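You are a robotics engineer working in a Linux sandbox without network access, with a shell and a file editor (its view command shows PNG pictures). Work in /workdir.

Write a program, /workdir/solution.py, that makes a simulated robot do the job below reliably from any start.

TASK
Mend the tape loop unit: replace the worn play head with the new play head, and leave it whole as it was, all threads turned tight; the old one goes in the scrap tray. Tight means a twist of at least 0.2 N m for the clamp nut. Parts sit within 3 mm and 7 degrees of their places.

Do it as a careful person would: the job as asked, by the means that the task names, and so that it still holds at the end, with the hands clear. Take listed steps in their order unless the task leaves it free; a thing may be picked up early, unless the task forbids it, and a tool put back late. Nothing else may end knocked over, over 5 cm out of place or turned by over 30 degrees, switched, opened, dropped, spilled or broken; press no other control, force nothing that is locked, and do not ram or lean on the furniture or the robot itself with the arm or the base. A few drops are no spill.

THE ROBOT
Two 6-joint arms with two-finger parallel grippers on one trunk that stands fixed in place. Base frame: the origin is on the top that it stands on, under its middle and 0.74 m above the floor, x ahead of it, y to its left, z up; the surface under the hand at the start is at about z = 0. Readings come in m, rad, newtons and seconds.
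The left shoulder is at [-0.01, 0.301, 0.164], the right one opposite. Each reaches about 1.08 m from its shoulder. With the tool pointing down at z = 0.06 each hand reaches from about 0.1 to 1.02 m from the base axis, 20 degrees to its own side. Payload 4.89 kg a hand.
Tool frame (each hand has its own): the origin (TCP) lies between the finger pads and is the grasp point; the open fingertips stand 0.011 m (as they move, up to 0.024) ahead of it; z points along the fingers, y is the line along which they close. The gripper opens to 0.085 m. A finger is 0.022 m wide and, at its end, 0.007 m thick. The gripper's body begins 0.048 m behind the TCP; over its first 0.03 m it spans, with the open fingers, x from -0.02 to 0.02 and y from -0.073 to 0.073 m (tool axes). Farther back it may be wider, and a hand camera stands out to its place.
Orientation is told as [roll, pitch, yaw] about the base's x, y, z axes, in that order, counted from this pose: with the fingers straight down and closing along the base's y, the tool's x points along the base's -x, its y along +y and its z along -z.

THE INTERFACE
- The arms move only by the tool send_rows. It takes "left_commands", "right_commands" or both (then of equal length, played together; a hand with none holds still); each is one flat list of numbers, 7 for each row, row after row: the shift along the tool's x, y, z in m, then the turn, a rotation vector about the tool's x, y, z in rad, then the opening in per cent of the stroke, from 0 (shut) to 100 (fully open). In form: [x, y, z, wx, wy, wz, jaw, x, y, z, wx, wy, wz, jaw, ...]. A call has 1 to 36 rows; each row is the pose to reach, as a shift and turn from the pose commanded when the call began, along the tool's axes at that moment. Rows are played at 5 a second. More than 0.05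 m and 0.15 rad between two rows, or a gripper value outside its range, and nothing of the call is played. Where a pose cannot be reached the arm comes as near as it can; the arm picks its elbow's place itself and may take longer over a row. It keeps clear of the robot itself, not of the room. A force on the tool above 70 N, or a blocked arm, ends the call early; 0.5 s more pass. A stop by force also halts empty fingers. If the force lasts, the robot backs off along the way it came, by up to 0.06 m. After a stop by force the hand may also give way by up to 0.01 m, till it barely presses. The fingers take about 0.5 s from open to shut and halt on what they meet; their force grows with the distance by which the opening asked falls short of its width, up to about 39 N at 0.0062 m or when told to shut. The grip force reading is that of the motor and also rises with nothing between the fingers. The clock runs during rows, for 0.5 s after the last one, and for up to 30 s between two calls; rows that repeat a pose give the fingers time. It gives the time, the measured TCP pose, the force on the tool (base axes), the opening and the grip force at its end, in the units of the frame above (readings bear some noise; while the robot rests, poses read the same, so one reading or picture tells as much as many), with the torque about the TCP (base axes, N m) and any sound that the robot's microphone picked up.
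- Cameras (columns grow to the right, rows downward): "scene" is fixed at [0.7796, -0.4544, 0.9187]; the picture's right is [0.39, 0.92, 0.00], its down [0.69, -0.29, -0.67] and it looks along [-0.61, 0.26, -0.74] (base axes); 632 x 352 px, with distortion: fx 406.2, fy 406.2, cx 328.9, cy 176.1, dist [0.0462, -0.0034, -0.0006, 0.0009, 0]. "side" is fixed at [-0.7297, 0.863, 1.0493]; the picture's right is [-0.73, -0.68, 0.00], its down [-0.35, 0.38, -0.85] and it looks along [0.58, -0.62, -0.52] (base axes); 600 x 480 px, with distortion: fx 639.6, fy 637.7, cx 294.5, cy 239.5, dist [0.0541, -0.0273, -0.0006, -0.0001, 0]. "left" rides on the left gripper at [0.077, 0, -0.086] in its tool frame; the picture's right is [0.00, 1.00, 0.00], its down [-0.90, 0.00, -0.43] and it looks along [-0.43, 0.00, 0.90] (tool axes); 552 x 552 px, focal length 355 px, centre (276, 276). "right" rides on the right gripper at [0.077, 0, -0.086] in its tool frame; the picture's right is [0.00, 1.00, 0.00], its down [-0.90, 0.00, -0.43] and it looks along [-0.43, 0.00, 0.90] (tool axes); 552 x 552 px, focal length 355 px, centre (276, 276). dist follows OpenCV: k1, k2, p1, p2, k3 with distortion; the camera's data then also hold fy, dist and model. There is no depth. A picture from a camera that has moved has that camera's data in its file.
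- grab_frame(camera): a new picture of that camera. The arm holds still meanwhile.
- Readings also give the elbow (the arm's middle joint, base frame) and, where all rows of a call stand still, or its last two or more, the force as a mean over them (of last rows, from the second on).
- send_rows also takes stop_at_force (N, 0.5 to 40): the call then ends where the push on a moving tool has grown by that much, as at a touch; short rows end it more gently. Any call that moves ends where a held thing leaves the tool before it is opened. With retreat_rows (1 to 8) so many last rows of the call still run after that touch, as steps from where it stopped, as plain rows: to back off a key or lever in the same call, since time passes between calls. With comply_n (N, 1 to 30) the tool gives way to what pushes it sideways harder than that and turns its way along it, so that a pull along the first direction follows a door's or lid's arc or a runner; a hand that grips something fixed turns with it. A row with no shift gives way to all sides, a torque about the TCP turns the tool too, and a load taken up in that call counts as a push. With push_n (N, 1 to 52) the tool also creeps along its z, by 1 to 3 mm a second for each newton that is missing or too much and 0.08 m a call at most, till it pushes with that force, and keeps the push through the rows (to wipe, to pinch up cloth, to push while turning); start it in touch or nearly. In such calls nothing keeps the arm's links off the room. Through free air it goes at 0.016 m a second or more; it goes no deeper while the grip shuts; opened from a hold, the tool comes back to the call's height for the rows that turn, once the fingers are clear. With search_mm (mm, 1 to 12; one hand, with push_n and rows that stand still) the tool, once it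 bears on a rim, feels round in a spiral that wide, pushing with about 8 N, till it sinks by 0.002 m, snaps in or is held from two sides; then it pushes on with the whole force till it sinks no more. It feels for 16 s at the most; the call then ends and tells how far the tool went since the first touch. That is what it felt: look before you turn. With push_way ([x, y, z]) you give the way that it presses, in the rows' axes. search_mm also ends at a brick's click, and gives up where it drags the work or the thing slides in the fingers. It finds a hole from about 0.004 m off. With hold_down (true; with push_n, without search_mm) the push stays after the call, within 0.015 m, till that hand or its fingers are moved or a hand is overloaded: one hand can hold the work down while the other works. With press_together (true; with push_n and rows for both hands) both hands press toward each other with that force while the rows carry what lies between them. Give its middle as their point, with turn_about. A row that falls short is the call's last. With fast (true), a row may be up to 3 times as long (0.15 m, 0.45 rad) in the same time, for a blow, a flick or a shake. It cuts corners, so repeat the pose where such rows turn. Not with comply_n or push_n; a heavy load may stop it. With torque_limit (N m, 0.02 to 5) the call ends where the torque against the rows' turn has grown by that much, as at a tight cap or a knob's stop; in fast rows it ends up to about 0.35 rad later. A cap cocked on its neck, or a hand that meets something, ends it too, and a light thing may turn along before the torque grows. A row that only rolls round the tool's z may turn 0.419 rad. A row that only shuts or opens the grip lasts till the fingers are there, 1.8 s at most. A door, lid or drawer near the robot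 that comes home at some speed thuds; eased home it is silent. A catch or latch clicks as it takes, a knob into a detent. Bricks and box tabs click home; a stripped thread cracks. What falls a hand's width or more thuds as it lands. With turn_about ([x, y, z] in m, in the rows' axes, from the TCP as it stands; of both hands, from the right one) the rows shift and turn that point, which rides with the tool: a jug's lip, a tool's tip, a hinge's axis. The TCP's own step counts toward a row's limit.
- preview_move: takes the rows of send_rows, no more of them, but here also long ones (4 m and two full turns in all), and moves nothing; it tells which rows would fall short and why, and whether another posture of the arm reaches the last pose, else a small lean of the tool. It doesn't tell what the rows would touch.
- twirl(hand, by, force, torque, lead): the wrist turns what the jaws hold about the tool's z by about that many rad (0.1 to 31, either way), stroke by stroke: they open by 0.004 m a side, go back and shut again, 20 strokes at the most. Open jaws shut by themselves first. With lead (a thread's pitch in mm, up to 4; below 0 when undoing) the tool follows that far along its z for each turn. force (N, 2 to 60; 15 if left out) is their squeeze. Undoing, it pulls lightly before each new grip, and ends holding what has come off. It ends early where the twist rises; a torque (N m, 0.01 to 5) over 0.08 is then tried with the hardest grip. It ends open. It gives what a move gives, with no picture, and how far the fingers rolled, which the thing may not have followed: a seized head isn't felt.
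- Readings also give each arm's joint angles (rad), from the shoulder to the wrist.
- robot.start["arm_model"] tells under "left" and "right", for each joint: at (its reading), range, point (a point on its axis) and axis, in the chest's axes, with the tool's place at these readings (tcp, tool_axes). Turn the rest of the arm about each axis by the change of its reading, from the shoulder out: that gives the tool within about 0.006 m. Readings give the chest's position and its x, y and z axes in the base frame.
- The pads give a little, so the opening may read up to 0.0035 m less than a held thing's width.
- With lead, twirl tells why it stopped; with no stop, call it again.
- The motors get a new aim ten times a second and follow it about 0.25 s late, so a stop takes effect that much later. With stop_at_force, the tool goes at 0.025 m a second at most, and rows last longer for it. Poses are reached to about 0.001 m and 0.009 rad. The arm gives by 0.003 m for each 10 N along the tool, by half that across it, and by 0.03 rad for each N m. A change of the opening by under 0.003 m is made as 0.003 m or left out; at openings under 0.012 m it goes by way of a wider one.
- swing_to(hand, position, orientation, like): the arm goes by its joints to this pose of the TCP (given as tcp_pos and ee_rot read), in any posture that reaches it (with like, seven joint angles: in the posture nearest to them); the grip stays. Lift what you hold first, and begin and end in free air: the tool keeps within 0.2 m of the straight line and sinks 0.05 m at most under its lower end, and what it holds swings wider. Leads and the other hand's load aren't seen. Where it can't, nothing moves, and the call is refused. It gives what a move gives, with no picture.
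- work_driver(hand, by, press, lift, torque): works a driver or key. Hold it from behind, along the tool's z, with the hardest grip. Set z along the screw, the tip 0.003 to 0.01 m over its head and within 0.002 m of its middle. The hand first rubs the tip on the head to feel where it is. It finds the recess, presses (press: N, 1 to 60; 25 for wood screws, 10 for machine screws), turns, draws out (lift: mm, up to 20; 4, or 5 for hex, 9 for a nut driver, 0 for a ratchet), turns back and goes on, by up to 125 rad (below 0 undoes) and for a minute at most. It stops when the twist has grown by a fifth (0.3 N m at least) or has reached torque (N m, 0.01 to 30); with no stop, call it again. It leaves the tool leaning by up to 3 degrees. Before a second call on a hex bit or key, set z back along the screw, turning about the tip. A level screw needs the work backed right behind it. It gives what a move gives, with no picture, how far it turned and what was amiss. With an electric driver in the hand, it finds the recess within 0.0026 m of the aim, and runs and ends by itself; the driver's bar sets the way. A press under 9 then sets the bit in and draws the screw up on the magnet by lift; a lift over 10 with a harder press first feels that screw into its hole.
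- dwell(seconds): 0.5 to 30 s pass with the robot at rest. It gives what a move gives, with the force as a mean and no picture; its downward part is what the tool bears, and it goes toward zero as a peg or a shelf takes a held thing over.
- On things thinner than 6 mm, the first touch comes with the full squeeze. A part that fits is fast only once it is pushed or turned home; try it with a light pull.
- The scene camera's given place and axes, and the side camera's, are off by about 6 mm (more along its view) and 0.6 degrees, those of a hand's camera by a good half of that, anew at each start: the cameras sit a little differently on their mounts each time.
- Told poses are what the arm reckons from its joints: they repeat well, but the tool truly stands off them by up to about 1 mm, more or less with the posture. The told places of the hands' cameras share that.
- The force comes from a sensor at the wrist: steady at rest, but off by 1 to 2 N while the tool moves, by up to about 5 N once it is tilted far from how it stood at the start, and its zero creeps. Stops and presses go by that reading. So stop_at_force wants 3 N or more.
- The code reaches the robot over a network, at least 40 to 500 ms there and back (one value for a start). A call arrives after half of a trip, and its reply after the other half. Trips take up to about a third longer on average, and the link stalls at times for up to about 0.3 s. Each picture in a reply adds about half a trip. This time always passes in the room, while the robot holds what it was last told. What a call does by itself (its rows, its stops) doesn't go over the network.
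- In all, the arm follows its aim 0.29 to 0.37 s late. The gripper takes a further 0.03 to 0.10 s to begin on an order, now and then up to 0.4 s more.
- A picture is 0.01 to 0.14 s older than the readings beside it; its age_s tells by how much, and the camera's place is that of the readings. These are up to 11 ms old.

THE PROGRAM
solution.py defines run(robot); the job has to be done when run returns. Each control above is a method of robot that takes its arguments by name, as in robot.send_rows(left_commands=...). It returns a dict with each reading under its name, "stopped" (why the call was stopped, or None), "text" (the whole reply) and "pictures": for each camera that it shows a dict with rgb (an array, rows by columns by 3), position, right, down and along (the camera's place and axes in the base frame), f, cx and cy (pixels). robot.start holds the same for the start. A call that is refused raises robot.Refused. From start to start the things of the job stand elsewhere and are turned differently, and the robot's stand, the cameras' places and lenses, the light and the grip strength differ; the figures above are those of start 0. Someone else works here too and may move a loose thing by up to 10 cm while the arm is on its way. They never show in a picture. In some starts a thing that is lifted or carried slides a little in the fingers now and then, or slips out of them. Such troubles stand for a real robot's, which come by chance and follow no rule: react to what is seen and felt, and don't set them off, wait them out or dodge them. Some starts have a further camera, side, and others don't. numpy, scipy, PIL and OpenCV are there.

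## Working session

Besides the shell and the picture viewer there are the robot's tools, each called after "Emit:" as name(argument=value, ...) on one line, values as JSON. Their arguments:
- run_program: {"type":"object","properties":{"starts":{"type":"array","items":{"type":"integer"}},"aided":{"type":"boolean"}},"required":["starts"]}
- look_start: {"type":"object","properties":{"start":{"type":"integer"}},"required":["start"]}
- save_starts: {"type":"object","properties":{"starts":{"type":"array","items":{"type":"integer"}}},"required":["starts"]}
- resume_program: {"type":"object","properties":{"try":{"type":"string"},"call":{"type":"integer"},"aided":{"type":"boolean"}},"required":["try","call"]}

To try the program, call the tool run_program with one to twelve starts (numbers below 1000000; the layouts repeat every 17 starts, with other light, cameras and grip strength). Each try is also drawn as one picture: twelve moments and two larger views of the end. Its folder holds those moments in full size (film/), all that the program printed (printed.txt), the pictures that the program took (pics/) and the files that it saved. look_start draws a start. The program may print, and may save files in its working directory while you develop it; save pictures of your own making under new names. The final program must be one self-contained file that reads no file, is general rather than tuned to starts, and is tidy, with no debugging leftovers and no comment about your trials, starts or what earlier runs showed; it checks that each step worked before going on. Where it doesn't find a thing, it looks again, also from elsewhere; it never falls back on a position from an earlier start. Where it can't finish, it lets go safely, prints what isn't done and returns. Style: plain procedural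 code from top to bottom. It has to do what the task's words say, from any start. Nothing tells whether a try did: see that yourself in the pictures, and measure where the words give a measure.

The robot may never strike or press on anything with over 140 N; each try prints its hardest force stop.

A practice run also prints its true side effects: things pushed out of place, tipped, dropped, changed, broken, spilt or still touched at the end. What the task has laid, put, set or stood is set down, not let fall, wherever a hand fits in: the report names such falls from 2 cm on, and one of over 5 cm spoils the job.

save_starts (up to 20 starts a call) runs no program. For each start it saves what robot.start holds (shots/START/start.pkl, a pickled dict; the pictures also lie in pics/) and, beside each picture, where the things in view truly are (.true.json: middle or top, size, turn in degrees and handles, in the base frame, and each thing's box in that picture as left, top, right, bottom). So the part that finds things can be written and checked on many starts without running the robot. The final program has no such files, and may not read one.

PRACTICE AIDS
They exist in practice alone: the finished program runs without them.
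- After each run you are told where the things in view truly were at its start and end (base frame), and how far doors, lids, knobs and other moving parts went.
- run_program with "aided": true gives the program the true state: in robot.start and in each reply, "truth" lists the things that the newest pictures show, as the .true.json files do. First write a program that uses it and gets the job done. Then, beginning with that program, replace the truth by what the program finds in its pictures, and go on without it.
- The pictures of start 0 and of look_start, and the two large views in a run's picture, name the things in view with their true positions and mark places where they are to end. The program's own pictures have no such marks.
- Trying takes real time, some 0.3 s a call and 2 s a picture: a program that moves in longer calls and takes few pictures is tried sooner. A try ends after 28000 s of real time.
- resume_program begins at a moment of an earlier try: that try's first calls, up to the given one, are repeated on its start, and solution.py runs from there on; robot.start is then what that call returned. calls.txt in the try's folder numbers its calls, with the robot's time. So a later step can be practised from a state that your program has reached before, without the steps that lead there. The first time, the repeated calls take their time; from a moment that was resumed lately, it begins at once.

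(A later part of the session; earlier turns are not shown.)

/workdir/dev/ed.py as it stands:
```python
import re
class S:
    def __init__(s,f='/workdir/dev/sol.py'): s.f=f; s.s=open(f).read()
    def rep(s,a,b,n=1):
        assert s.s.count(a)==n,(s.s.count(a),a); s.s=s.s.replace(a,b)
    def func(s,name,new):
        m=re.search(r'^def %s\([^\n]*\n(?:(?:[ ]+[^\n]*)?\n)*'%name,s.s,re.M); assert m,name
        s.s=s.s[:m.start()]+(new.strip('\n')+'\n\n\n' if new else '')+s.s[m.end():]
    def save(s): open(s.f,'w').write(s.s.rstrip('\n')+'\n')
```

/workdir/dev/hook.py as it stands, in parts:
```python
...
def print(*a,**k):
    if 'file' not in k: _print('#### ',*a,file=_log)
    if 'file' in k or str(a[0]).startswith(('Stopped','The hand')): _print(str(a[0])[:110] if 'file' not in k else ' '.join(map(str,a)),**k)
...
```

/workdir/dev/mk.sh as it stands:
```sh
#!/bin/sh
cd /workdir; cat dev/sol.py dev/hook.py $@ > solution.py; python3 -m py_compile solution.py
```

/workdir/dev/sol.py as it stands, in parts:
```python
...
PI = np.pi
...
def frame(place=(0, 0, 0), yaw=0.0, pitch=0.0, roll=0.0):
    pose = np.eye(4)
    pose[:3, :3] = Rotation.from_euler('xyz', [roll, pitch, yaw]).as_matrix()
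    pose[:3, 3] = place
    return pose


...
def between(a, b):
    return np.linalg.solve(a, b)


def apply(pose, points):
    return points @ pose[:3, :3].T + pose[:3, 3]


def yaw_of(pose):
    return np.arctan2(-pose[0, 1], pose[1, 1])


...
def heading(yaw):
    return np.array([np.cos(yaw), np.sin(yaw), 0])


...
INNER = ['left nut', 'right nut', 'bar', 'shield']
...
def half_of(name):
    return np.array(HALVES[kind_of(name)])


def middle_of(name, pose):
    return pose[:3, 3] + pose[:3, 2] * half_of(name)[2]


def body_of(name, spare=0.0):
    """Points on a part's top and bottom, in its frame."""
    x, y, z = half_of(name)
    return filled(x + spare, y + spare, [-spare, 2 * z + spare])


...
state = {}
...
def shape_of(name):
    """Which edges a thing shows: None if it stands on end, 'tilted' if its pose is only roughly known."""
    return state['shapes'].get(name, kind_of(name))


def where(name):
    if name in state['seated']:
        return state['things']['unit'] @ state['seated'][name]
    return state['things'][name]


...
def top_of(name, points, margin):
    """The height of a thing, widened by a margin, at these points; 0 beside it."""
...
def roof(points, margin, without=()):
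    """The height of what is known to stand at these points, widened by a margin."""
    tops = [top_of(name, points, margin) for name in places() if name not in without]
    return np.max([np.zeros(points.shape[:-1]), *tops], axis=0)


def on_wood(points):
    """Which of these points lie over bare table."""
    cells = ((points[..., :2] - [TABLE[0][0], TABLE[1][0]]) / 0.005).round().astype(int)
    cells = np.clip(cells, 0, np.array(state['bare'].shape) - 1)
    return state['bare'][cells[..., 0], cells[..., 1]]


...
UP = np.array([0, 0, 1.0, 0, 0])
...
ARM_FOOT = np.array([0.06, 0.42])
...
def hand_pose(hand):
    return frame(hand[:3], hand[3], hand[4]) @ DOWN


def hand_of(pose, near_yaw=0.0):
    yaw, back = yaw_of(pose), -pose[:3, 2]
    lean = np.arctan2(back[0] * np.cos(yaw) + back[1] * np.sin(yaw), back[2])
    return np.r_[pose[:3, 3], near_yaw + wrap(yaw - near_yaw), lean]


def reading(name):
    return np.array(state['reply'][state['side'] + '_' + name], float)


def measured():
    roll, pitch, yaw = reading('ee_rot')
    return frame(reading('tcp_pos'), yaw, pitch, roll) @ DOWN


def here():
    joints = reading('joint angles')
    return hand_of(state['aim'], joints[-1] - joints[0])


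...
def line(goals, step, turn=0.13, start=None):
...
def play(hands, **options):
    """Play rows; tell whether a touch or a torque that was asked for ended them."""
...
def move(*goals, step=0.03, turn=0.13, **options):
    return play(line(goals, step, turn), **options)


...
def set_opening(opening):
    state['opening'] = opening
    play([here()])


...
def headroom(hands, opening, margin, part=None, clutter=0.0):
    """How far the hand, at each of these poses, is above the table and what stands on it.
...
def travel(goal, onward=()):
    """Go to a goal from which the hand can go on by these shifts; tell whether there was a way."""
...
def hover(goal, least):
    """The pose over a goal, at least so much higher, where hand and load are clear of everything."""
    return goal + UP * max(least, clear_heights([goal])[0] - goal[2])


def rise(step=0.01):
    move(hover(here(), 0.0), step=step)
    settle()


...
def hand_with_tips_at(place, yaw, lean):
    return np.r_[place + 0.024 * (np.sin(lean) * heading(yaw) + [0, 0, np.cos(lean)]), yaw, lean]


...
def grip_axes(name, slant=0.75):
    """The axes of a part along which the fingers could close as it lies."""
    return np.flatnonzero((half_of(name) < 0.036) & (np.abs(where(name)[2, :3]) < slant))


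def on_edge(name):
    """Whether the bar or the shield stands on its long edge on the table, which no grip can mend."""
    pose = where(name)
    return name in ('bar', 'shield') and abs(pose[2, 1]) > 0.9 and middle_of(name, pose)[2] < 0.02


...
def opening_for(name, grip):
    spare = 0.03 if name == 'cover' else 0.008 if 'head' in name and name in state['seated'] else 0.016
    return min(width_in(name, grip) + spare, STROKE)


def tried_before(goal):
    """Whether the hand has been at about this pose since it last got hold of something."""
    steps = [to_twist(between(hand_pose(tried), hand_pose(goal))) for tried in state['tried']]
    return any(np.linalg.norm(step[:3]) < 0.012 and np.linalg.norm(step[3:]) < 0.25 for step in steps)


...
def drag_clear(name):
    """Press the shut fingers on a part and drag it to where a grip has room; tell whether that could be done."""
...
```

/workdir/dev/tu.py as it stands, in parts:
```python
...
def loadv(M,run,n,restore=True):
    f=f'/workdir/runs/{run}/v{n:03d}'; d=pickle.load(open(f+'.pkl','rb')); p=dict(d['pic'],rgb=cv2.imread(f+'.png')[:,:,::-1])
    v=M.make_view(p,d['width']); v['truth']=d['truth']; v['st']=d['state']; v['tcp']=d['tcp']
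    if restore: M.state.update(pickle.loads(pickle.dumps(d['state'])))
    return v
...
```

```bash
cd /workdir/dev; cat > e40.py <<'E'
from ed import S
s=S()
s.func('drag_clear','''
def roomy_shifts(name):
    """Shifts that would bring a part to where a grip has room, the best first."""
    pose = where(name)
    body = apply(pose, body_of(name))
    foot, spots = max(0.0, body[:, 2].min()), spots_along(name)
    yaws = [np.arctan2(-pose[0, axis], pose[1, axis]) + turn for axis in grip_axes(name) for turn in (0, PI)]
    grips = np.array([hand_with_tips_at(np.r_[spot[:2], foot + 0.003], yaw, 0) for spot in spots for yaw in yaws])
    opening = opening_for(name, between(pose, hand_pose(grips[0])))

    def cost(shift):
        swept, length = body + np.linspace(0.1, 1, 16)[:, None, None] * shift[:3], np.linalg.norm(shift)
        blocked = np.max(np.mean(roof(swept, -0.002, [name]) > foot + 0.005, 1))
        cramped = [headroom(grips + shift, opening, margin, name).max() < 0 for margin in (0.005, 0.012, 0.025)]
        floor = np.mean(on_wood(swept[-1]) if foot < 0.008 else roof(swept[-1], 0, [name]) > foot - 0.012)
        falls = foot > 0.05 and floor < 0.7
        inward = max(0.0, 0.3 - np.linalg.norm(spots[0][:2] + shift[:2] - ARM_FOOT))
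        lengthwise = abs(shift[:3] @ pose[:3, 0]) / length * on_edge(name)
        return (20 * blocked + np.dot(cramped, [4, 2, 1]) - 4 * floor + 5 * falls + 30 * inward
                + 8 * (length + lengthwise))

    ways = yaw_of(where('unit')) + np.arange(16) * PI / 8
    distances = (0.03, 0.06, 0.08, 0.1, 0.12, 0.16, 0.24)
    return sorted([np.r_[distance * heading(way), 0, 0] for distance in distances for way in ways], key=cost)[:8]


def shove(name, shift):
    """Set the shut fingers down behind a part and push it along; tell whether there was room for that."""
    body, way = apply(where(name), body_of(name)), np.arctan2(shift[1], shift[0])
    back = body.mean(0) * [1, 1, 0] + (np.min((body - body.mean(0)) @ heading(way)) - 0.016) * heading(way)
    stroke, goals = shift + np.r_[0.008 * heading(way), 0, 0], []
    for side, turn in product((0, 0.004, -0.004), (way + PI / 2, way - PI / 2)):
        goal = hand_with_tips_at(back + side * heading(turn), turn, 0)
        goals.append(goal + (0.002 - headroom(np.linspace(goal, goal + stroke, 20), 0, 0.002, name).min()) * UP)
    for goal in sorted(goals, key=lambda goal: round(goal[2], 3)):
        over = hover(goal, 0.04)
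        if (goal[2] - 0.024 < body[:, 2].max() - 0.005 and not tried_before(goal)
                and travel(over, [goal - over, goal - over + stroke])):
            state['tried'].append(goal)
            set_opening(0.0)
            if not move(here() + goal - over, step=0.004, stop_at_force=4):
                move(here() + stroke, step=0.005, stop_at_force=8)
            move(here() - 0.004 * stroke / np.linalg.norm(stroke))
            return True
    return False


def drag(name, shift):
    """Press the shut fingers on a part and drag it along; tell whether there was room for that."""
    tops = [np.r_[spot[:2], top_of(name, spot[None], 0.003)[0]] for spot in spots_along(name)]
    ways, yaws = yaw_of(where('unit')) + np.arange(4) * PI / 2, yaw_of(where(name)) + np.arange(12) * PI / 6
    sides = [np.zeros(3)] + [side * heading(way) for side in (0.007, 0.014) for way in ways]
    goals = np.array([hand_with_tips_at(top + side + [0, 0, 0.011 * np.sin(lean)], yaw, lean)
                      for side, lean, yaw, top in product(sides, (0, 0.35, 0.6), yaws, tops)])
    for goal in goals[headroom(goals, 0, 0.004, name) > -0.002]:
        if tried_before(goal) or headroom(line([goal + shift], 0.01, start=goal), 0, 0.004, name).min() < -0.002:
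            continue
        over = hover(goal, 0.04)
        sink = goal - over - 0.02 * UP
        if travel(over, [sink, sink + shift]):
            state['tried'].append(goal)
            set_opening(0.0)
            if move(here() + sink, step=0.003, stop_at_force=4):
                play([here()] * 3 + line([here() + shift], 0.008), push_n=5, push_way=(-measured()[2, :3]).tolist(),
                     stop_at_force=15)
            return True
    return False


def slide_clear(name):
    """Slide a part to where a grip has room; tell whether that could be tried."""
    pose = where(name)
    for slide, shift in product([shove, drag] if pose[2, 3] > 0.05 else [drag], roomy_shifts(name)):
        if slide(name, shift):
            rise()
            state['things'][name] = frame(shift[:3]) @ pose
            state['lost'].add(name)
            state['wedged'].discard(name)
            return True
    return False
''')
s.rep('''def roomy_shifts(name):''','''def spots_along(name):
    """The middle of a part and, if it is long, points toward its ends."""
    pose, half = where(name), half_of(name)[0]
    shares = (0, 0.55, -0.55, 0.85, -0.85) if half > 0.036 else (0,)
    return [middle_of(name, pose) + share * half * pose[:3, 0] for share in shares]


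def roomy_shifts(name):''')
s.rep('drag_clear(name)','slide_clear(name)',2)
s.rep("""        before = reading('force')[2]
        set_opening(0.018)
""","""        before, state['opening'] = reading('force')[2], 0.018
        play([here()], stop_at_force=20)
""")
s.rep("""    steps += [('take off the cover', remove, 'cover'), ('look at the open unit', record_unit)]
    steps += [(f'take off the {name}', remove, name) for name in INNER]
    steps += [('look at the heads', record_unit), ('put the worn head in the scrap tray', scrap_worn_head)]
    steps += [(f'fit the {name}', refit, name) for name in ['new head', *INNER[::-1], 'cover']]
""","""    for group in (['cover'], INNER[:3], ['shield']):
        steps += [(f'take off the {name}', remove, name) for name in group] + [('look the unit over', record_unit)]
    steps += [('put the worn head in the scrap tray', scrap_worn_head)]
    steps += [(f'fit the {name}', refit, name) for name in ('new head', 'shield', 'bar')]
    steps += [('look the unit over', record_unit)]
    steps += [(f'fit the {name}', refit, name) for name in ('right nut', 'left nut', 'cover')]
""")
s.save()
E
python3 e40.py; cat > t31.py <<'E'
from tu import *
import sol as M
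from sol import *
import time
for run,tp in (('043_start225',None),('043_start231',None)):
    L=open(f'/workdir/runs/{run}/log.txt').read().split('\n')
    idx=[i for i,l in enumerate(L) if 'OUTLINE shield' in l]
    for i in idx[:(4 if '225' in run else 1)]:
        n=[int(l.split()[-1]) for l in L[i:i+8] if ' PIC ' in l][0]
        v=loadv(M,run,n); state['side']='left'; name='shield'; U=where('unit')
        print(run,n,'est',middle_of(name,between(U,where(name)))*1000,shape_of(name),np.degrees(np.arccos(where(name)[2,2])))
        t0=time.time(); sh=roomy_shifts(name); print([ (s[:3]@U[:3,:3]*1000).round()[:2].tolist() for s in sh],time.time()-t0)
        def tr(over,on): print('  goal',hand_of(between(U,hand_pose(over+on[0])))*[1000,1000,1000,1,1]); return False
        M.travel=tr; state['tried']=[]
        for s in sh[:2]: print(' shift'); shove(name,s)
E
python3 t31.py
```

```text
043_start225 141 est [-7.79 26.39 83.28] tilted 5.144862478094941
[[-120.0, 0.0], [120.0, -0.0], [-100.0, 0.0], [-30.0, 0.0], [-60.0, 0.0], [30.0, -0.0], [-80.0, 0.0], [60.0, -0.0]] 3.875837564468384
 shift
  goal [ 57.6   30.39 107.5    1.57   0.  ]
  goal [ 57.6   30.39 107.5   -1.57   0.  ]
 shift
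  goal [-73.18  30.39 107.5    1.57   0.  ]
  goal [-73.18  30.39 107.5   -1.57   0.  ]
043_start225 152 est [-1.67 26.78 83.92] tilted 31.267037902490955
[[120.0, -0.0], [-120.0, 0.0], [30.0, -0.0], [28.0, 11.0], [-28.0, 11.0], [-30.0, 0.0], [60.0, -0.0], [80.0, -0.0]] 3.9333133697509766
 shift
  goal [-67.07  30.78 107.5    1.57   0.  ]
  goal [-67.07  30.78 107.5   -1.57   0.  ]
  goal [-67.07  26.78 111.     1.57   0.  ]
  goal [-67.07  26.78 111.    -1.57   0.  ]
 shift
  goal [ 63.73  30.78 107.5    1.57   0.  ]
  goal [ 63.73  30.78 107.5   -1.57   0.  ]
  goal [ 63.73  26.78 114.86  -1.57   0.  ]
  goal [ 63.73  26.78 114.86   1.57   0.  ]
043_start225 163 est [-1.67 26.46 82.86] tilted 5.214139148895251
[[120.0, -0.0], [-120.0, 0.0], [-30.0, 0.0], [30.0, -0.0], [-60.0, 0.0], [60.0, -0.0], [80.0, -0.0], [100.0, -0.0]] 4.003923416137695
 shift
  goal [-66.94  30.46 107.5    1.57   0.  ]
  goal [-66.94  30.46 107.5   -1.57   0.  ]
 shift
  goal [ 63.6   30.46 107.5    1.57   0.  ]
  goal [ 63.6   30.46 107.5   -1.57   0.  ]
043_start225 174 est [-2.43 27.31 82.95] tilted 28.509853726702826
[[120.0, -0.0], [-120.0, 0.0], [30.0, -0.0], [-30.0, 0.0], [60.0, -0.0], [80.0, -0.0], [100.0, -0.0], [28.0, 11.0]] 4.0730977058410645
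 shift
  goal [-67.64  31.31 107.5    1.57   0.  ]
  goal [-67.64  31.31 107.5   -1.57   0.  ]
  goal [-67.64  27.31 111.     1.57   0.  ]
  goal [-67.64  27.31 111.    -1.57   0.  ]
 shift
  goal [ 62.78  31.31 107.5    1.57   0.  ]
  goal [ 62.78  31.31 107.5   -1.57   0.  ]
  goal [ 62.78  27.31 111.    -1.57   0.  ]
  goal [ 62.78  27.31 111.     1.57   0.  ]
043_start231 82 est [ 0.22 34.54 83.05] tilted 16.87725805538394
[[120.0, 0.0], [-120.0, 0.0], [111.0, -46.0], [-111.0, -46.0], [30.0, 0.0], [-30.0, 0.0], [-28.0, -11.0], [28.0, -11.0]] 3.9105708599090576
 shift
  goal [-64.47  34.54 107.5    1.57   0.  ]
  goal [-64.47  34.54 107.5   -1.57   0.  ]
  goal [-64.47  38.54 107.5    1.57   0.  ]
  goal [-64.47  30.54 107.5   -1.57   0.  ]
  goal [-64.47  30.54 107.5    1.57   0.  ]
  goal [-64.47  38.54 107.5   -1.57   0.  ]
 shift
  goal [ 64.91  34.54 107.5   -1.57   0.  ]
  goal [ 64.91  34.54 107.5    1.57   0.  ]
  goal [ 64.91  30.54 107.5   -1.57   0.  ]
  goal [ 64.91  38.54 107.5    1.57   0.  ]
  goal [ 64.91  38.54 107.5   -1.57   0.  ]
  goal [ 64.91  30.54 107.5    1.57   0.  ]
```

```bash
cd /workdir/dev; sed -i 's/product((0, 0.004, -0.004), (way + PI/product((0, 0.002, -0.002, 0.004, -0.004), (way + PI/' sol.py; grep -n "0.002, -0.002" sol.py; python3 res2.py 043_231 2 "retry(refit,'shield')"; grep -n "STEP" ../runs/043_start225/log.txt | tail -8;  grep -n "STEP" ../runs/043_start231/log.txt | tail -4
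```

```text
1196:    for side, turn in product((0, 0.002, -0.002, 0.004, -0.004), (way + PI / 2, way - PI / 2)):
resume 043_start231 call 445 shield
331:==== STEP refit new head t 687.1
353:==== STEP refit shield t 729.0
374:==== STEP refit bar t 759.4
437:==== STEP refit right nut t 872.5
530:==== STEP refit left nut t 1067.7
591:==== STEP remove right nut t 1178.8
695:==== STEP remove bar t 1414.0
711:==== STEP remove shield t 1448.4
356:==== STEP scrap_worn_head t 735.1
373:==== STEP refit new head t 769.8
397:==== STEP refit shield t 815.4
712:==== STEP remove shield t 1532.4
```

Emit:
resume_program(try="043_start231", call=445, aided=true)

```text
start 231: the program ran to its end; ended at 1180 s after 192 calls; force stops 0; side effects: none; picture: runs/044_start231/film.png
truly, at the start (base frame, m): tape loop unit middle [0.206, 0.087, 0.066], turned -107.0 degrees; new play head middle [0.287, 0.427, 0.009], turned 105.0 degrees; head cover middle [0.194, 0.091, 0.105], turned -107.0 degrees; echo scrap top [0.263, -0.215, 0.004], turned -72.0 degrees; echo leaflet middle [0.506, 0.054, 0.133], turned -92.0 degrees; purple mini plug middle [0.549, 0.607, 0.014], turned -90.0 degrees; red mini plug middle [0.549, 0.639, 0.014], turned -90.0 degrees; green mini plug middle [0.549, 0.671, 0.014], turned -90.0 degrees; orange mini plug middle [0.549, 0.703, 0.014], turned -90.0 degrees; purple mini lead middle [0.395, 0.607, 0.011]; red mini lead middle [0.395, 0.639, 0.011]
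truly, at the end (base frame, m): tape loop unit middle [0.205, 0.087, 0.066], turned -107.0 degrees; erase head middle [0.205, 0.125, 0.091], turned -107.0 degrees; record head middle [0.194, 0.091, 0.091], turned -107.0 degrees; new play head middle [0.184, 0.056, 0.091], turned -107.0 degrees; head shield middle [0.193, 0.091, 0.103], turned 73.0 degrees; clamp bar middle [0.366, 0.475, 0.005], turned 0.0 degrees; clamp nut middle [0.365, 0.311, 0.007], turned -105.0 degrees; clamp nut middle [0.233, -0.002, 0.088], turned -165.0 degrees; head cover middle [0.515, 0.415, 0.033], turned -90.0 degrees; worn play head middle [0.26, -0.214, 0.019], turned -72.0 degrees; echo scrap top [0.263, -0.215, 0.004], turned -72.0 degrees; echo leaflet middle [0.507, 0.053, 0.133], turned -92.0 degrees; spare head pad middle [0.22, 0.403, 0.006], turned -86.0 degrees; scrap tray middle [0.263, -0.215, 0.011], turned -72.0 degrees
```

```bash
cd /workdir; grep -v "PIC\|survey\|compare<" runs/044_start231/log.txt | cut -c1-230 | head -130
```

```text
446 t844 _run_code<_run_module_as_main 0 {'seconds': 0.5} [180.1, 47.6, 227.1] [0.1, 1.27] F [0.4, 1.4, -0.3] T -0.01 w 84.8  
==== STEP refit shield t 843.7
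   OUTLINE shield r 0.2 q 4.90 [227.0, 81.0, 82.0] tilt 23 ERR [-1.0, 1.0, -1.0] tilt 157 4.6s
472 t885 travel<look_at<compare 14  [230.7, 79.1, 194.7] [0.2, -0.6] F [0.5, 1.1, -0.7] T 0.01 w 84.8  
475 t888 travel<look_at<compare 10  [231.2, 83.3, 195.0] [0.2, 0.3] F [-0.2, 0.8, -0.9] T 0.01 w 84.8  
478 t892 travel<look_at<compare 16  [226.8, 76.4, 195.0] [0.2, -1.5] F [0.0, 0.4, -0.5] T -0.02 w 84.8  
   FIND shield r 0.032 q 0.00 shield [0.0, 0.0, 0.0] -0.0 ERR [-228.0, -80.0] 17.0 tilt 157 0.2s
481 t901 travel<shove<slide_clear 12  [245.7, 142.9, 178.1] [0.0, -0.3] F [0.3, 0.4, -0.8] T -0.02 w 84.8  
482 t902 set_opening<shove<slide_clear 1  [245.7, 142.9, 178.0] [0.0, -0.3] F [0.3, 0.2, -0.9] T -0.02 w 0.0  
483 t907 move<shove<slide_clear 18 {'stop_at_force': 4} [245.9, 142.4, 107.9] [0.0, -0.3] F [0.1, 0.5, -0.8] T 0.01 w 0.0  
   !!MOVED head shield [0.228, 0.08, 0.083] -107.0 157 -> [0.191, -0.036, 0.083] -109.0 158
484 t913 move<shove<slide_clear 26 {'stop_at_force': 8} [208.2, 20.2, 108.3] [0.0, -0.3] F [0.2, 1.0, -0.7] T -0.05 w 0.0  
   !!MOVED head shield [0.191, -0.036, 0.083] -109.0 158 -> [0.192, -0.038, 0.082] -107.0 170
485 t914 move<shove<slide_clear 1  [209.3, 24.3, 107.9] [0.0, -0.3] F [0.0, 0.5, -0.3] T -0.02 w 0.0  
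486 t916 move<rise<slide_clear 8  [208.6, 24.4, 177.8] [0.0, -0.3] F [0.6, 0.2, -0.2] T -0.02 w 0.0  
   OUTLINE shield r 0.2 q 4.38 [192.0, -37.0, 84.0] tilt 9  4.3s
512 t961 travel<look_at<compare 18  [196.0, -41.4, 198.9] [0.2, -0.6] F [-0.4, 1.1, 0.3] T 0.0 w 84.8  
515 t964 travel<look_at<compare 10  [196.6, -35.2, 198.5] [0.2, 0.3] F [-0.4, 1.3, -0.6] T 0.0 w 84.8  
518 t968 travel<look_at<compare 16  [192.3, -41.5, 197.7] [0.2, -1.5] F [0.3, 0.4, 0.1] T -0.02 w 84.8  
   FIND shield r 0.032 q 0.40 shield [191.9, -36.5, 81.5] -108.4 ERR [-0.1, 1.5] -1.4 tilt 170 0.2s
521 t971 travel<go_over<approach 6  [179.9, -76.5, 148.3] [0.0, -1.86] F [0.8, 0.6, -0.2] T 0.0 w 84.8  
522 t972 move<line_up<grasp 2  [180.1, -76.4, 148.4] [0.0, -1.87] F [0.7, 0.5, 0.3] T 0.0 w 46.8  
523 t975 move<grasp<take 11 {'stop_at_force': 6} [179.2, -76.4, 98.0] [0.0, -1.87] F [0.9, 0.7, 0.1] T -0.01 w 46.8  
524 t977 set_opening<grasp<take 1  [179.2, -76.5, 98.1] [-0.0, -1.87] F [0.8, 0.6, 0.0] T 0.01 w 29.3  
525 t980 move<take<approach 9 {'stop_at_force': 12} [179.1, -76.8, 123.3] [-0.0, -1.87] F [0.3, 0.7, -1.1] T -0.02 w 29.3 IH [-1.0, 1.0, 2.0] y-1 t170 
526 t982 move<rise<take 9  [179.2, -76.9, 176.6] [-0.0, -1.87] F [0.3, 1.0, -0.8] T -0.04 w 29.3 IH [-0.0, 1.0, 2.0] y-1 t170 
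528 t992 travel<bring_over<lay_down 36  [354.5, 248.8, 120.8] [-0.05, -0.51] F [-0.1, 0.3, -0.7] T -0.02 w 29.3 IH [-1.0, 1.0, 2.0] y-1 t172 
529 t996 travel<bring_over<lay_down 16  [419.7, 370.7, 49.1] [-0.07, 0.0] F [0.1, 0.2, -0.5] T -0.01 w 29.3 IH [-1.0, 0.0, 1.0] y-0 t174 
530 t997 move<line_up<lower_onto 2  [419.6, 370.6, 49.2] [-0.07, 0.0] F [-0.1, 0.2, -0.4] T -0.01 w 29.3 IH [-1.0, 0.0, 2.0] y-0 t174 
531 t999 move<lower_onto<lay_down 18 {'stop_at_force': 4} [420.3, 369.7, 29.3] [-0.07, 0.0] F [0.6, 0.4, 0.1] T -0.02 w 29.3 IH [-1.0, 0.0, 2.0] y-0 t174 stopped in row 9 (left hand): the force on the tool changed by as much as wa
   !!MOVED head shield [0.381, 0.37, 0.011] 0.0 174 -> [0.38, 0.37, 0.006] 0.0 180
532 t1001 set_opening<release<lay_down 1  [420.3, 369.7, 29.2] [-0.07, 0.0] F [0.3, 0.5, -0.1] T -0.01 w 42.8  
533 t1002 move<rise<release 4  [420.0, 370.0, 86.9] [-0.07, 0.0] F [0.4, 0.4, -0.5] T -0.05 w 42.8  
535 t1005 travel<look_at<hunt 6  [377.9, 370.3, 143.1] [0.2, -0.15] F [0.1, 1.0, -0.1] T -0.01 w 84.8  
538 t1008 travel<look_at<hunt 8  [378.6, 369.0, 142.8] [0.2, 0.55] F [0.2, 1.3, -0.5] T 0.01 w 84.8  
   FIND shield r 0.13 q 0.87 shield [379.5, 370.8, 0.0] -0.4 ERR [-0.5, 0.8] -0.4 tilt 180 0.4s
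541 t1011 travel<go_over<approach 8  [379.3, 370.9, 75.6] [-0.0, -0.01] F [0.0, 0.4, -0.6] T -0.01 w 84.8  
   FIND shield r 0.11 q 0.88 shield [379.3, 371.0, 0.0] -0.2 ERR [-0.7, 1.0] -0.2 tilt 180 0.1s
543 t1013 move<line_up<lies_upside_down 2  [379.4, 370.9, 75.7] [-0.0, -0.01] F [-0.1, 0.5, -0.5] T -0.01 w 0.0  
544 t1017 move<lies_upside_down<lies_upside_down 16 {'stop_at_force': 3} [379.2, 371.1, 28.0] [0.0, 0.0] F [0.2, 0.2, -0.4] T -0.04 w 0.0  
545 t1018 move<rise<lies_upside_down 4  [378.9, 371.0, 58.6] [-0.0, 0.0] F [-0.3, 0.2, -0.9] T -0.03 w 0.0  
   PROBE shield True/t180
546 preview:  row 5, 6, 7, 8, 9 (row 5: the arm would meet the robot's body; short by 
547 preview:  row 5, 6, 7, 8, 9 (row 5: the arm would meet the robot's body; short by 
548 preview:  row 4, 5, 6, 7, 8, 9 (row 4: the arm would meet the robot's body; short 
550 t1022 travel<go_over<approach 10  [355.9, 370.8, 213.1] [0.79, -0.0] F [-1.4, 1.1, -0.4] T 0.04 w 85.3  
551 t1024 move<line_up<grasp 2  [355.9, 370.9, 213.1] [0.79, -0.0] F [-1.4, 0.7, -0.7] T 0.01 w 45.2  
   !!MOVED head shield [0.38, 0.37, 0.006] 0.0 180 -> [0.313, 0.438, 0.006] -1.0 180
552 t1032 move<grasp<take 36 {'stop_at_force': 6} [354.8, 371.3, 36.5] [0.79, -0.0] F [-2.0, 1.1, 0.7] T 0.08 w 45.2  
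553 t1033 move<grasp<take 2 {'stop_at_force': 6} [354.9, 371.4, 26.9] [0.79, -0.0] F [-1.6, 1.8, 0.0] T 0.16 w 45.2  
554 t1034 set_opening<grasp<take 1  [354.9, 371.4, 26.8] [0.79, -0.0] F [-1.5, 1.7, 0.0] T 0.15 w 0.0  
555 t1036 set_opening<grasp<take 1  [354.9, 371.4, 26.8] [0.79, -0.0] F [-1.6, 1.9, -0.2] T 0.17 w 44.8  
####  Trying again, as the fingers did not close on the shield.
556 t1040 move<rise<empty_hand 19  [354.6, 370.9, 213.6] [0.79, -0.0] F [-1.7, 1.2, -0.7] T 0.07 w 44.8  
558 t1043 travel<look_at<hunt 8  [377.3, 371.6, 142.6] [0.2, -0.15] F [-0.6, 1.3, 0.4] T 0.01 w 84.8  
561 t1046 travel<look_at<hunt 8  [377.0, 369.9, 143.0] [0.2, 0.55] F [-0.2, 1.1, -0.5] T 0.0 w 84.8  
   FIND shield r 0.13 q 0.88 shield [313.5, 438.8, 0.0] 179.1 ERR [0.5, 0.8] 0.1 tilt 180 0.4s
563 preview:  row 23 (row 23: the arm would meet the robot's body; short by 0.006 m an
564 preview:  row 23 (row 23: the arm would meet the robot's body; short by 0.006 m an
565 preview:  row 23 (row 23: the arm would meet the robot's body; short by 0.006 m an
566 preview:  row 23, 24 (row 23: the arm would meet the robot's body; short by 0.036 
567 preview:  row 23, 24 (row 23: the arm would meet the robot's body; short by 0.036 
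568 preview:  row 23, 24 (row 23: the arm would meet the robot's body; short by 0.036 
570 t1056 travel<drag<slide_clear 22  [340.5, 438.6, 74.4] [0.0, 3.12] F [0.7, 0.9, -0.2] T -0.01 w 84.8  
571 t1057 set_opening<drag<slide_clear 1  [340.5, 438.6, 74.3] [0.0, 3.12] F [0.7, 0.9, -0.5] T -0.01 w 0.0  
572 t1062 move<drag<slide_clear 21 {'stop_at_force': 4} [341.0, 438.7, 25.8] [0.0, 3.12] F [1.0, 0.7, 0.8] T -0.01 w 0.0  stopped in row 19 (left hand): the force on the tool changed by as much as was asked; the commanded pose now
   !!MOVED head shield [0.313, 0.438, 0.006] -1.0 180 -> [0.358, 0.402, 0.005] -1.0 180
573 t1066 drag<slide_clear<approach 11 {'push_n': 5, 'push_way': [-0.003999989333341867, -0.002999971500070024, 0.9999875000500413], 'stop_at_force': 15} [386.2, 400.8, 25.6] [0.0, 3.12] F [-1.8, 2.3, 6.4] T -0.03 w 0.0  
574 t1067 move<rise<slide_clear 4  [386.3, 400.6, 55.9] [0.0, 3.12] F [-0.2, 1.2, -0.5] T -0.03 w 0.0  
576 t1074 travel<look_at<hunt 28  [358.2, 400.4, 141.5] [0.2, -0.06] F [-0.3, 1.2, -1.1] T -0.01 w 85.3  
579 t1077 travel<look_at<hunt 8  [357.4, 399.0, 143.3] [0.2, 0.63] F [-0.5, 1.4, -0.5] T 0.01 w 85.3  
   FIND shield r 0.13 q 0.89 shield [357.2, 401.9, 0.0] 178.9  0.4s
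582 t1080 travel<go_over<approach 8  [357.1, 402.2, 75.8] [0.0, -0.02] F [0.5, 1.0, 0.2] T -0.01 w 85.3  
   FIND shield r 0.11 q 0.93 shield [357.3, 401.8, 0.0] 179.1  0.1s
584 t1082 move<line_up<lies_upside_down 2  [357.0, 402.1, 75.7] [0.0, -0.01] F [0.5, 1.2, 0.0] T -0.02 w 0.0  
585 t1086 move<lies_upside_down<lies_upside_down 16 {'stop_at_force': 3} [357.1, 401.2, 27.8] [0.0, -0.01] F [0.0, 0.9, -0.3] T 0.0 w 0.0  
586 t1087 move<rise<lies_upside_down 3  [356.9, 401.3, 56.5] [0.0, -0.01] F [0.4, 0.9, -0.4] T -0.04 w 0.0  
   PROBE shield True/tNone
588 t1090 travel<go_over<approach 10  [351.7, 401.8, 75.8] [0.87, -0.01] F [-1.6, 1.2, -0.8] T 0.08 w 85.3  
589 t1092 move<line_up<grasp 2  [351.6, 401.8, 75.6] [0.87, -0.01] F [-1.8, 1.2, -0.6] T 0.09 w 45.2  
590 t1094 move<grasp<take 10 {'stop_at_force': 6} [351.3, 401.7, 26.2] [0.87, -0.02] F [-1.2, 0.9, -0.2] T 0.06 w 45.2  
591 t1096 set_opening<grasp<take 1  [351.4, 401.7, 26.3] [0.87, -0.02] F [-1.2, 0.7, 0.0] T 0.03 w 28.8  
592 t1098 set_opening<take<approach 1  [351.5, 401.7, 26.3] [0.87, -0.02] F [-1.1, 0.5, 0.9] T 0.03 w 28.8 IH [-0.0, -1.0, -1.0] y-0 t180 
593 t1099 move<rise<take 3  [351.3, 401.6, 39.8] [0.87, -0.02] F [-1.7, 0.9, -1.4] T 0.05 w 28.8 IH [0.0, -0.0, 0.0] y-0 t180 
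595 t1107 travel<bring_over<lay_down 21  [349.6, 406.0, 57.0] [-0.7, -1.57] F [-0.1, 1.7, -1.0] T 0.03 w 28.8 IH [-0.0, 0.0, 0.0] y-7 t90 
596 t1108 move<line_up<lower_onto 2  [349.6, 406.0, 57.0] [-0.7, -1.57] F [-0.2, 1.5, -1.0] T 0.03 w 28.8 IH [-0.0, 0.0, 0.0] y-4 t90 
597 t1110 move<lower_onto<lay_down 14 {'stop_at_force': 4} [349.9, 405.6, 42.6] [-0.7, -1.56] F [0.7, 1.8, -0.1] T -0.01 w 28.8 IH [-0.0, 0.0, -1.0] y-22 t90 stopped in row 7 (left hand): the force on the tool changed by as much a
598 t1112 set_opening<release<lay_down 1  [349.9, 405.5, 42.6] [-0.7, -1.56] F [0.4, 1.6, -0.3] T 0.0 w 42.8  
599 t1114 move<rise<release 7  [349.5, 405.7, 144.5] [-0.7, -1.58] F [0.3, 1.8, -1.4] T -0.03 w 43.3  
601 t1118 travel<go_over<approach 16  [350.2, 367.1, 143.1] [0.87, -1.57] F [-0.1, -0.6, 1.0] T -0.07 w 84.8  
602 t1120 move<line_up<grasp 2  [350.1, 367.1, 143.0] [0.87, -1.57] F [-0.1, -0.5, 1.1] T -0.07 w 44.8  
603 t1124 move<grasp<take 16 {'stop_at_force': 6} [350.0, 367.3, 63.6] [0.87, -1.57] F [-0.2, -1.3, 1.2] T -0.05 w 44.8  
604 t1126 set_opening<grasp<take 1  [350.0, 367.3, 63.7] [0.87, -1.57] F [-0.2, -1.6, 1.5] T -0.07 w 28.8  
605 t1127 set_opening<take<approach 1  [350.0, 367.3, 63.6] [0.87, -1.57] F [-0.4, -1.7, 0.8] T -0.09 w 28.8 IH [0.0, -0.0, -0.0] y0 t90 
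606 t1129 move<rise<take 3  [350.0, 367.3, 76.7] [0.87, -1.57] F [0.3, -1.6, -0.3] T -0.02 w 28.8 IH [0.0, 0.0, -0.0] y-5 t90 
608 t1134 travel<bring_over<lay_down 18  [304.4, 325.0, 37.9] [-0.7, -1.57] F [0.6, 1.1, -1.2] T -0.04 w 28.8 IH [0.0, 1.0, 0.0] y0 t0 
609 t1135 move<line_up<lower_onto 2  [305.4, 324.8, 37.9] [-0.7, -1.57] F [0.3, 1.3, -1.3] T -0.02 w 28.8 IH [0.0, 1.0, -0.0] y-0 t0 
610 t1137 move<lower_onto<lay_down 14 {'stop_at_force': 4} [305.3, 324.9, 25.2] [-0.7, -1.57] F [1.0, 1.6, 0.4] T -0.04 w 28.8 IH [0.0, -0.0, 0.0] y0 t0 stopped in row 7 (left hand): the force on the tool changed by as much as was
611 t1138 set_opening<release<lay_down 1  [305.3, 324.8, 25.2] [-0.7, -1.57] F [0.8, 0.9, -0.5] T -0.05 w 43.3  
612 t1140 move<rise<release 3  [304.8, 325.1, 59.9] [-0.7, -1.57] F [0.2, 1.4, -1.5] T -0.03 w 43.3  
614 t1143 travel<go_over<approach 8  [305.2, 310.5, 75.9] [-0.0, -1.57] F [0.7, 0.6, -0.6] T -0.02 w 85.3  
   FIND shield r 0.11 q 0.99 shield [304.6, 310.3, 0.0] -89.7 ERR [-0.4, 0.3] 0.3 tilt 0 0.1s
616 t1144 move<line_up<lies_upside_down 2  [304.2, 310.7, 75.8] [-0.0, -1.57] F [0.4, 1.0, 0.0] T -0.03 w 0.0  
617 t1148 move<lies_upside_down<lies_upside_down 16 {'stop_at_force': 3} [304.8, 310.6, 34.9] [-0.0, -1.57] F [0.4, 1.2, 1.2] T -0.02 w 0.0  stopped in row 16 (left hand): the force on the tool changed by as much as was asked; the
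618 t1150 move<rise<lies_upside_down 3  [304.6, 310.4, 59.3] [-0.0, -1.57] F [0.2, 1.0, -0.9] T -0.03 w 0.0  
   PROBE shield False/t0
620 t1152 travel<go_over<approach 4  [304.3, 310.0, 74.4] [0.0, -1.57] F [0.5, 0.4, 0.0] T 0.0 w 85.3  
   FIND shield r 0.11 q 0.97 shield [304.4, 310.5, 0.0] -89.7 ERR [-0.6, 0.5] 0.3 tilt 0 0.1s
622 t1153 move<line_up<grasp 2  [304.4, 309.9, 74.3] [0.0, -1.57] F [0.5, 0.3, 0.0] T -0.01 w 45.2  
623 t1156 move<grasp<take 10 {'stop_at_force': 6} [304.2, 310.5, 26.4] [-0.0, -1.56] F [-0.1, 0.7, 0.0] T 0.01 w 45.2  
624 t1158 set_opening<grasp<take 1  [304.2, 310.5, 26.5] [-0.0, -1.56] F [-0.3, 1.0, 0.2] T 0.0 w 28.8  
625 t1159 set_opening<take<fit_in 1  [304.1, 310.5, 26.5] [-0.0, -1.56] F [-0.3, 1.0, -0.1] T 0.01 w 29.3 IH [-1.0, 1.0, -0.0] y-0 t0 
626 t1161 move<rise<take 3  [304.2, 310.5, 42.0] [-0.0, -1.56] F [0.1, 1.3, -1.3] T -0.04 w 29.3 IH [-1.0, -0.0, 0.0] y-0 t0 
628 t1169 travel<bring_over<fit_in 36  [193.2, 91.2, 147.6] [0.0, -1.87] F [0.4, 1.1, -0.7] T -0.03 w 28.8 IH [-1.0, 0.0, -0.0] y0 t0 
   FIT check_load q 0.81 [-0.3, 0.1, -0.1, -0.2, 0.0, 0.2]
630 t1170 move<line_up<fit_in 2  [193.2, 91.4, 147.5] [0.0, -1.87] F [0.2, 0.8, -0.7] T -0.03 w 28.8 IH [-2.0, 0.0, -1.0] y0 t0 
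631 t1173 move<fit_in<refit 11 {'stop_at_force': 4} [193.2, 91.9, 123.6] [0.0, -1.87] F [-0.4, 0.3, 0.7] T -0.02 w 28.8 IH [-1.0, 0.0, -0.0] y0 t0 stopped in row 11 (left hand): the force on the tool changed by as much as was aske
632 t1175 push<refit 6 {'push_n': 12} [193.4, 91.7, 123.5] [0.0, -1.87] F [-1.9, 2.6, 11.2] T -0.04 w 28.8 IH [-1.0, -0.0, 1.0] y0 t0 
633 t1176 move<push<refit 1  [193.5, 91.6, 123.5] [0.0, -1.87] F [-0.6, 1.3, 3.0] T -0.03 w 28.8 IH [-1.0, -0.0, -0.0] y0 t0 
634 t1177 set_opening<release<refit 1  [193.4, 91.7, 121.7] [0.0, -1.87] F [-0.4, 0.2, -0.6] T -0.02 w 37.2  
635 t1179 move<rise<release 3  [193.3, 91.9, 152.9] [0.0, -1.87] F [0.4, 0.4, -0.3] T -0.04 w 37.2  
636 t1180 set_opening<refit 1  [193.3, 91.9, 152.7] [0.0, -1.87] F [0.3, 0.6, -0.4] T -0.04 w 85.3  
   FIND unit r 0.11 q 0.88 unit [193.8, 91.8, 0.0] -107.3 ERR [0.3, 1.2] -0.3 tilt 0 0.1s
==== END t 1180.0 mount [0.9, -0.2, -3.6, -0.3, 3.4, -2.7]
```

```bash
cd /workdir/dev; python3 res2.py 043_225 5 "retry(remove,'shield')"
```

```text
resume 043_start225 call 777 shield
```

Emit:
resume_program(try="043_start225", call=777, aided=true)

```text
start 225: the program ran to its end; ended at 1969 s after 268 calls; force stops 0; side effects: none; picture: runs/045_start225/film.png
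truly, at the start (base frame, m): tape loop unit middle [0.218, 0.125, 0.066], turned -86.0 degrees; new play head middle [0.273, 0.374, 0.015], turned -28.0 degrees; head cover middle [0.206, 0.124, 0.105], turned -86.0 degrees; echo scrap top [0.242, -0.211, 0.004], turned -59.0 degrees; echo leaflet middle [0.492, 0.104, 0.133], turned -96.0 degrees; spare head pad middle [0.225, 0.393, 0.006], turned -93.0 degrees; purple mini lead middle [0.395, 0.607, 0.011]
truly, at the end (base frame, m): tape loop unit middle [0.218, 0.125, 0.066], turned -86.0 degrees; erase head middle [0.203, 0.16, 0.091], turned -84.0 degrees; record head middle [0.206, 0.124, 0.091], turned -84.0 degrees; new play head middle [0.208, 0.088, 0.091], turned -86.0 degrees; head shield middle [0.412, 0.477, 0.006], turned -44.0 degrees; clamp bar middle [0.381, 0.431, 0.005], turned -45.0 degrees; clamp nut middle [0.271, 0.165, 0.088], turned -48.0 degrees; clamp nut middle [0.353, 0.334, 0.007], turned 13.0 degrees; head cover middle [0.516, 0.461, 0.033], turned -90.0 degrees; worn play head middle [0.241, -0.209, 0.019], turned -149.0 degrees; echo scrap top [0.242, -0.211, 0.004], turned -59.0 degrees; purple mini lead middle [0.395, 0.607, 0.011]; red mini lead middle [0.395, 0.639, 0.011]; left lead board middle [0.395, 0.655, 0.004], turned -90.0 degrees; green mini lead middle [0.395, 0.671, 0.011]; spare head pad middle [0.225, 0.393, 0.006], turned -93.0 degrees
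```

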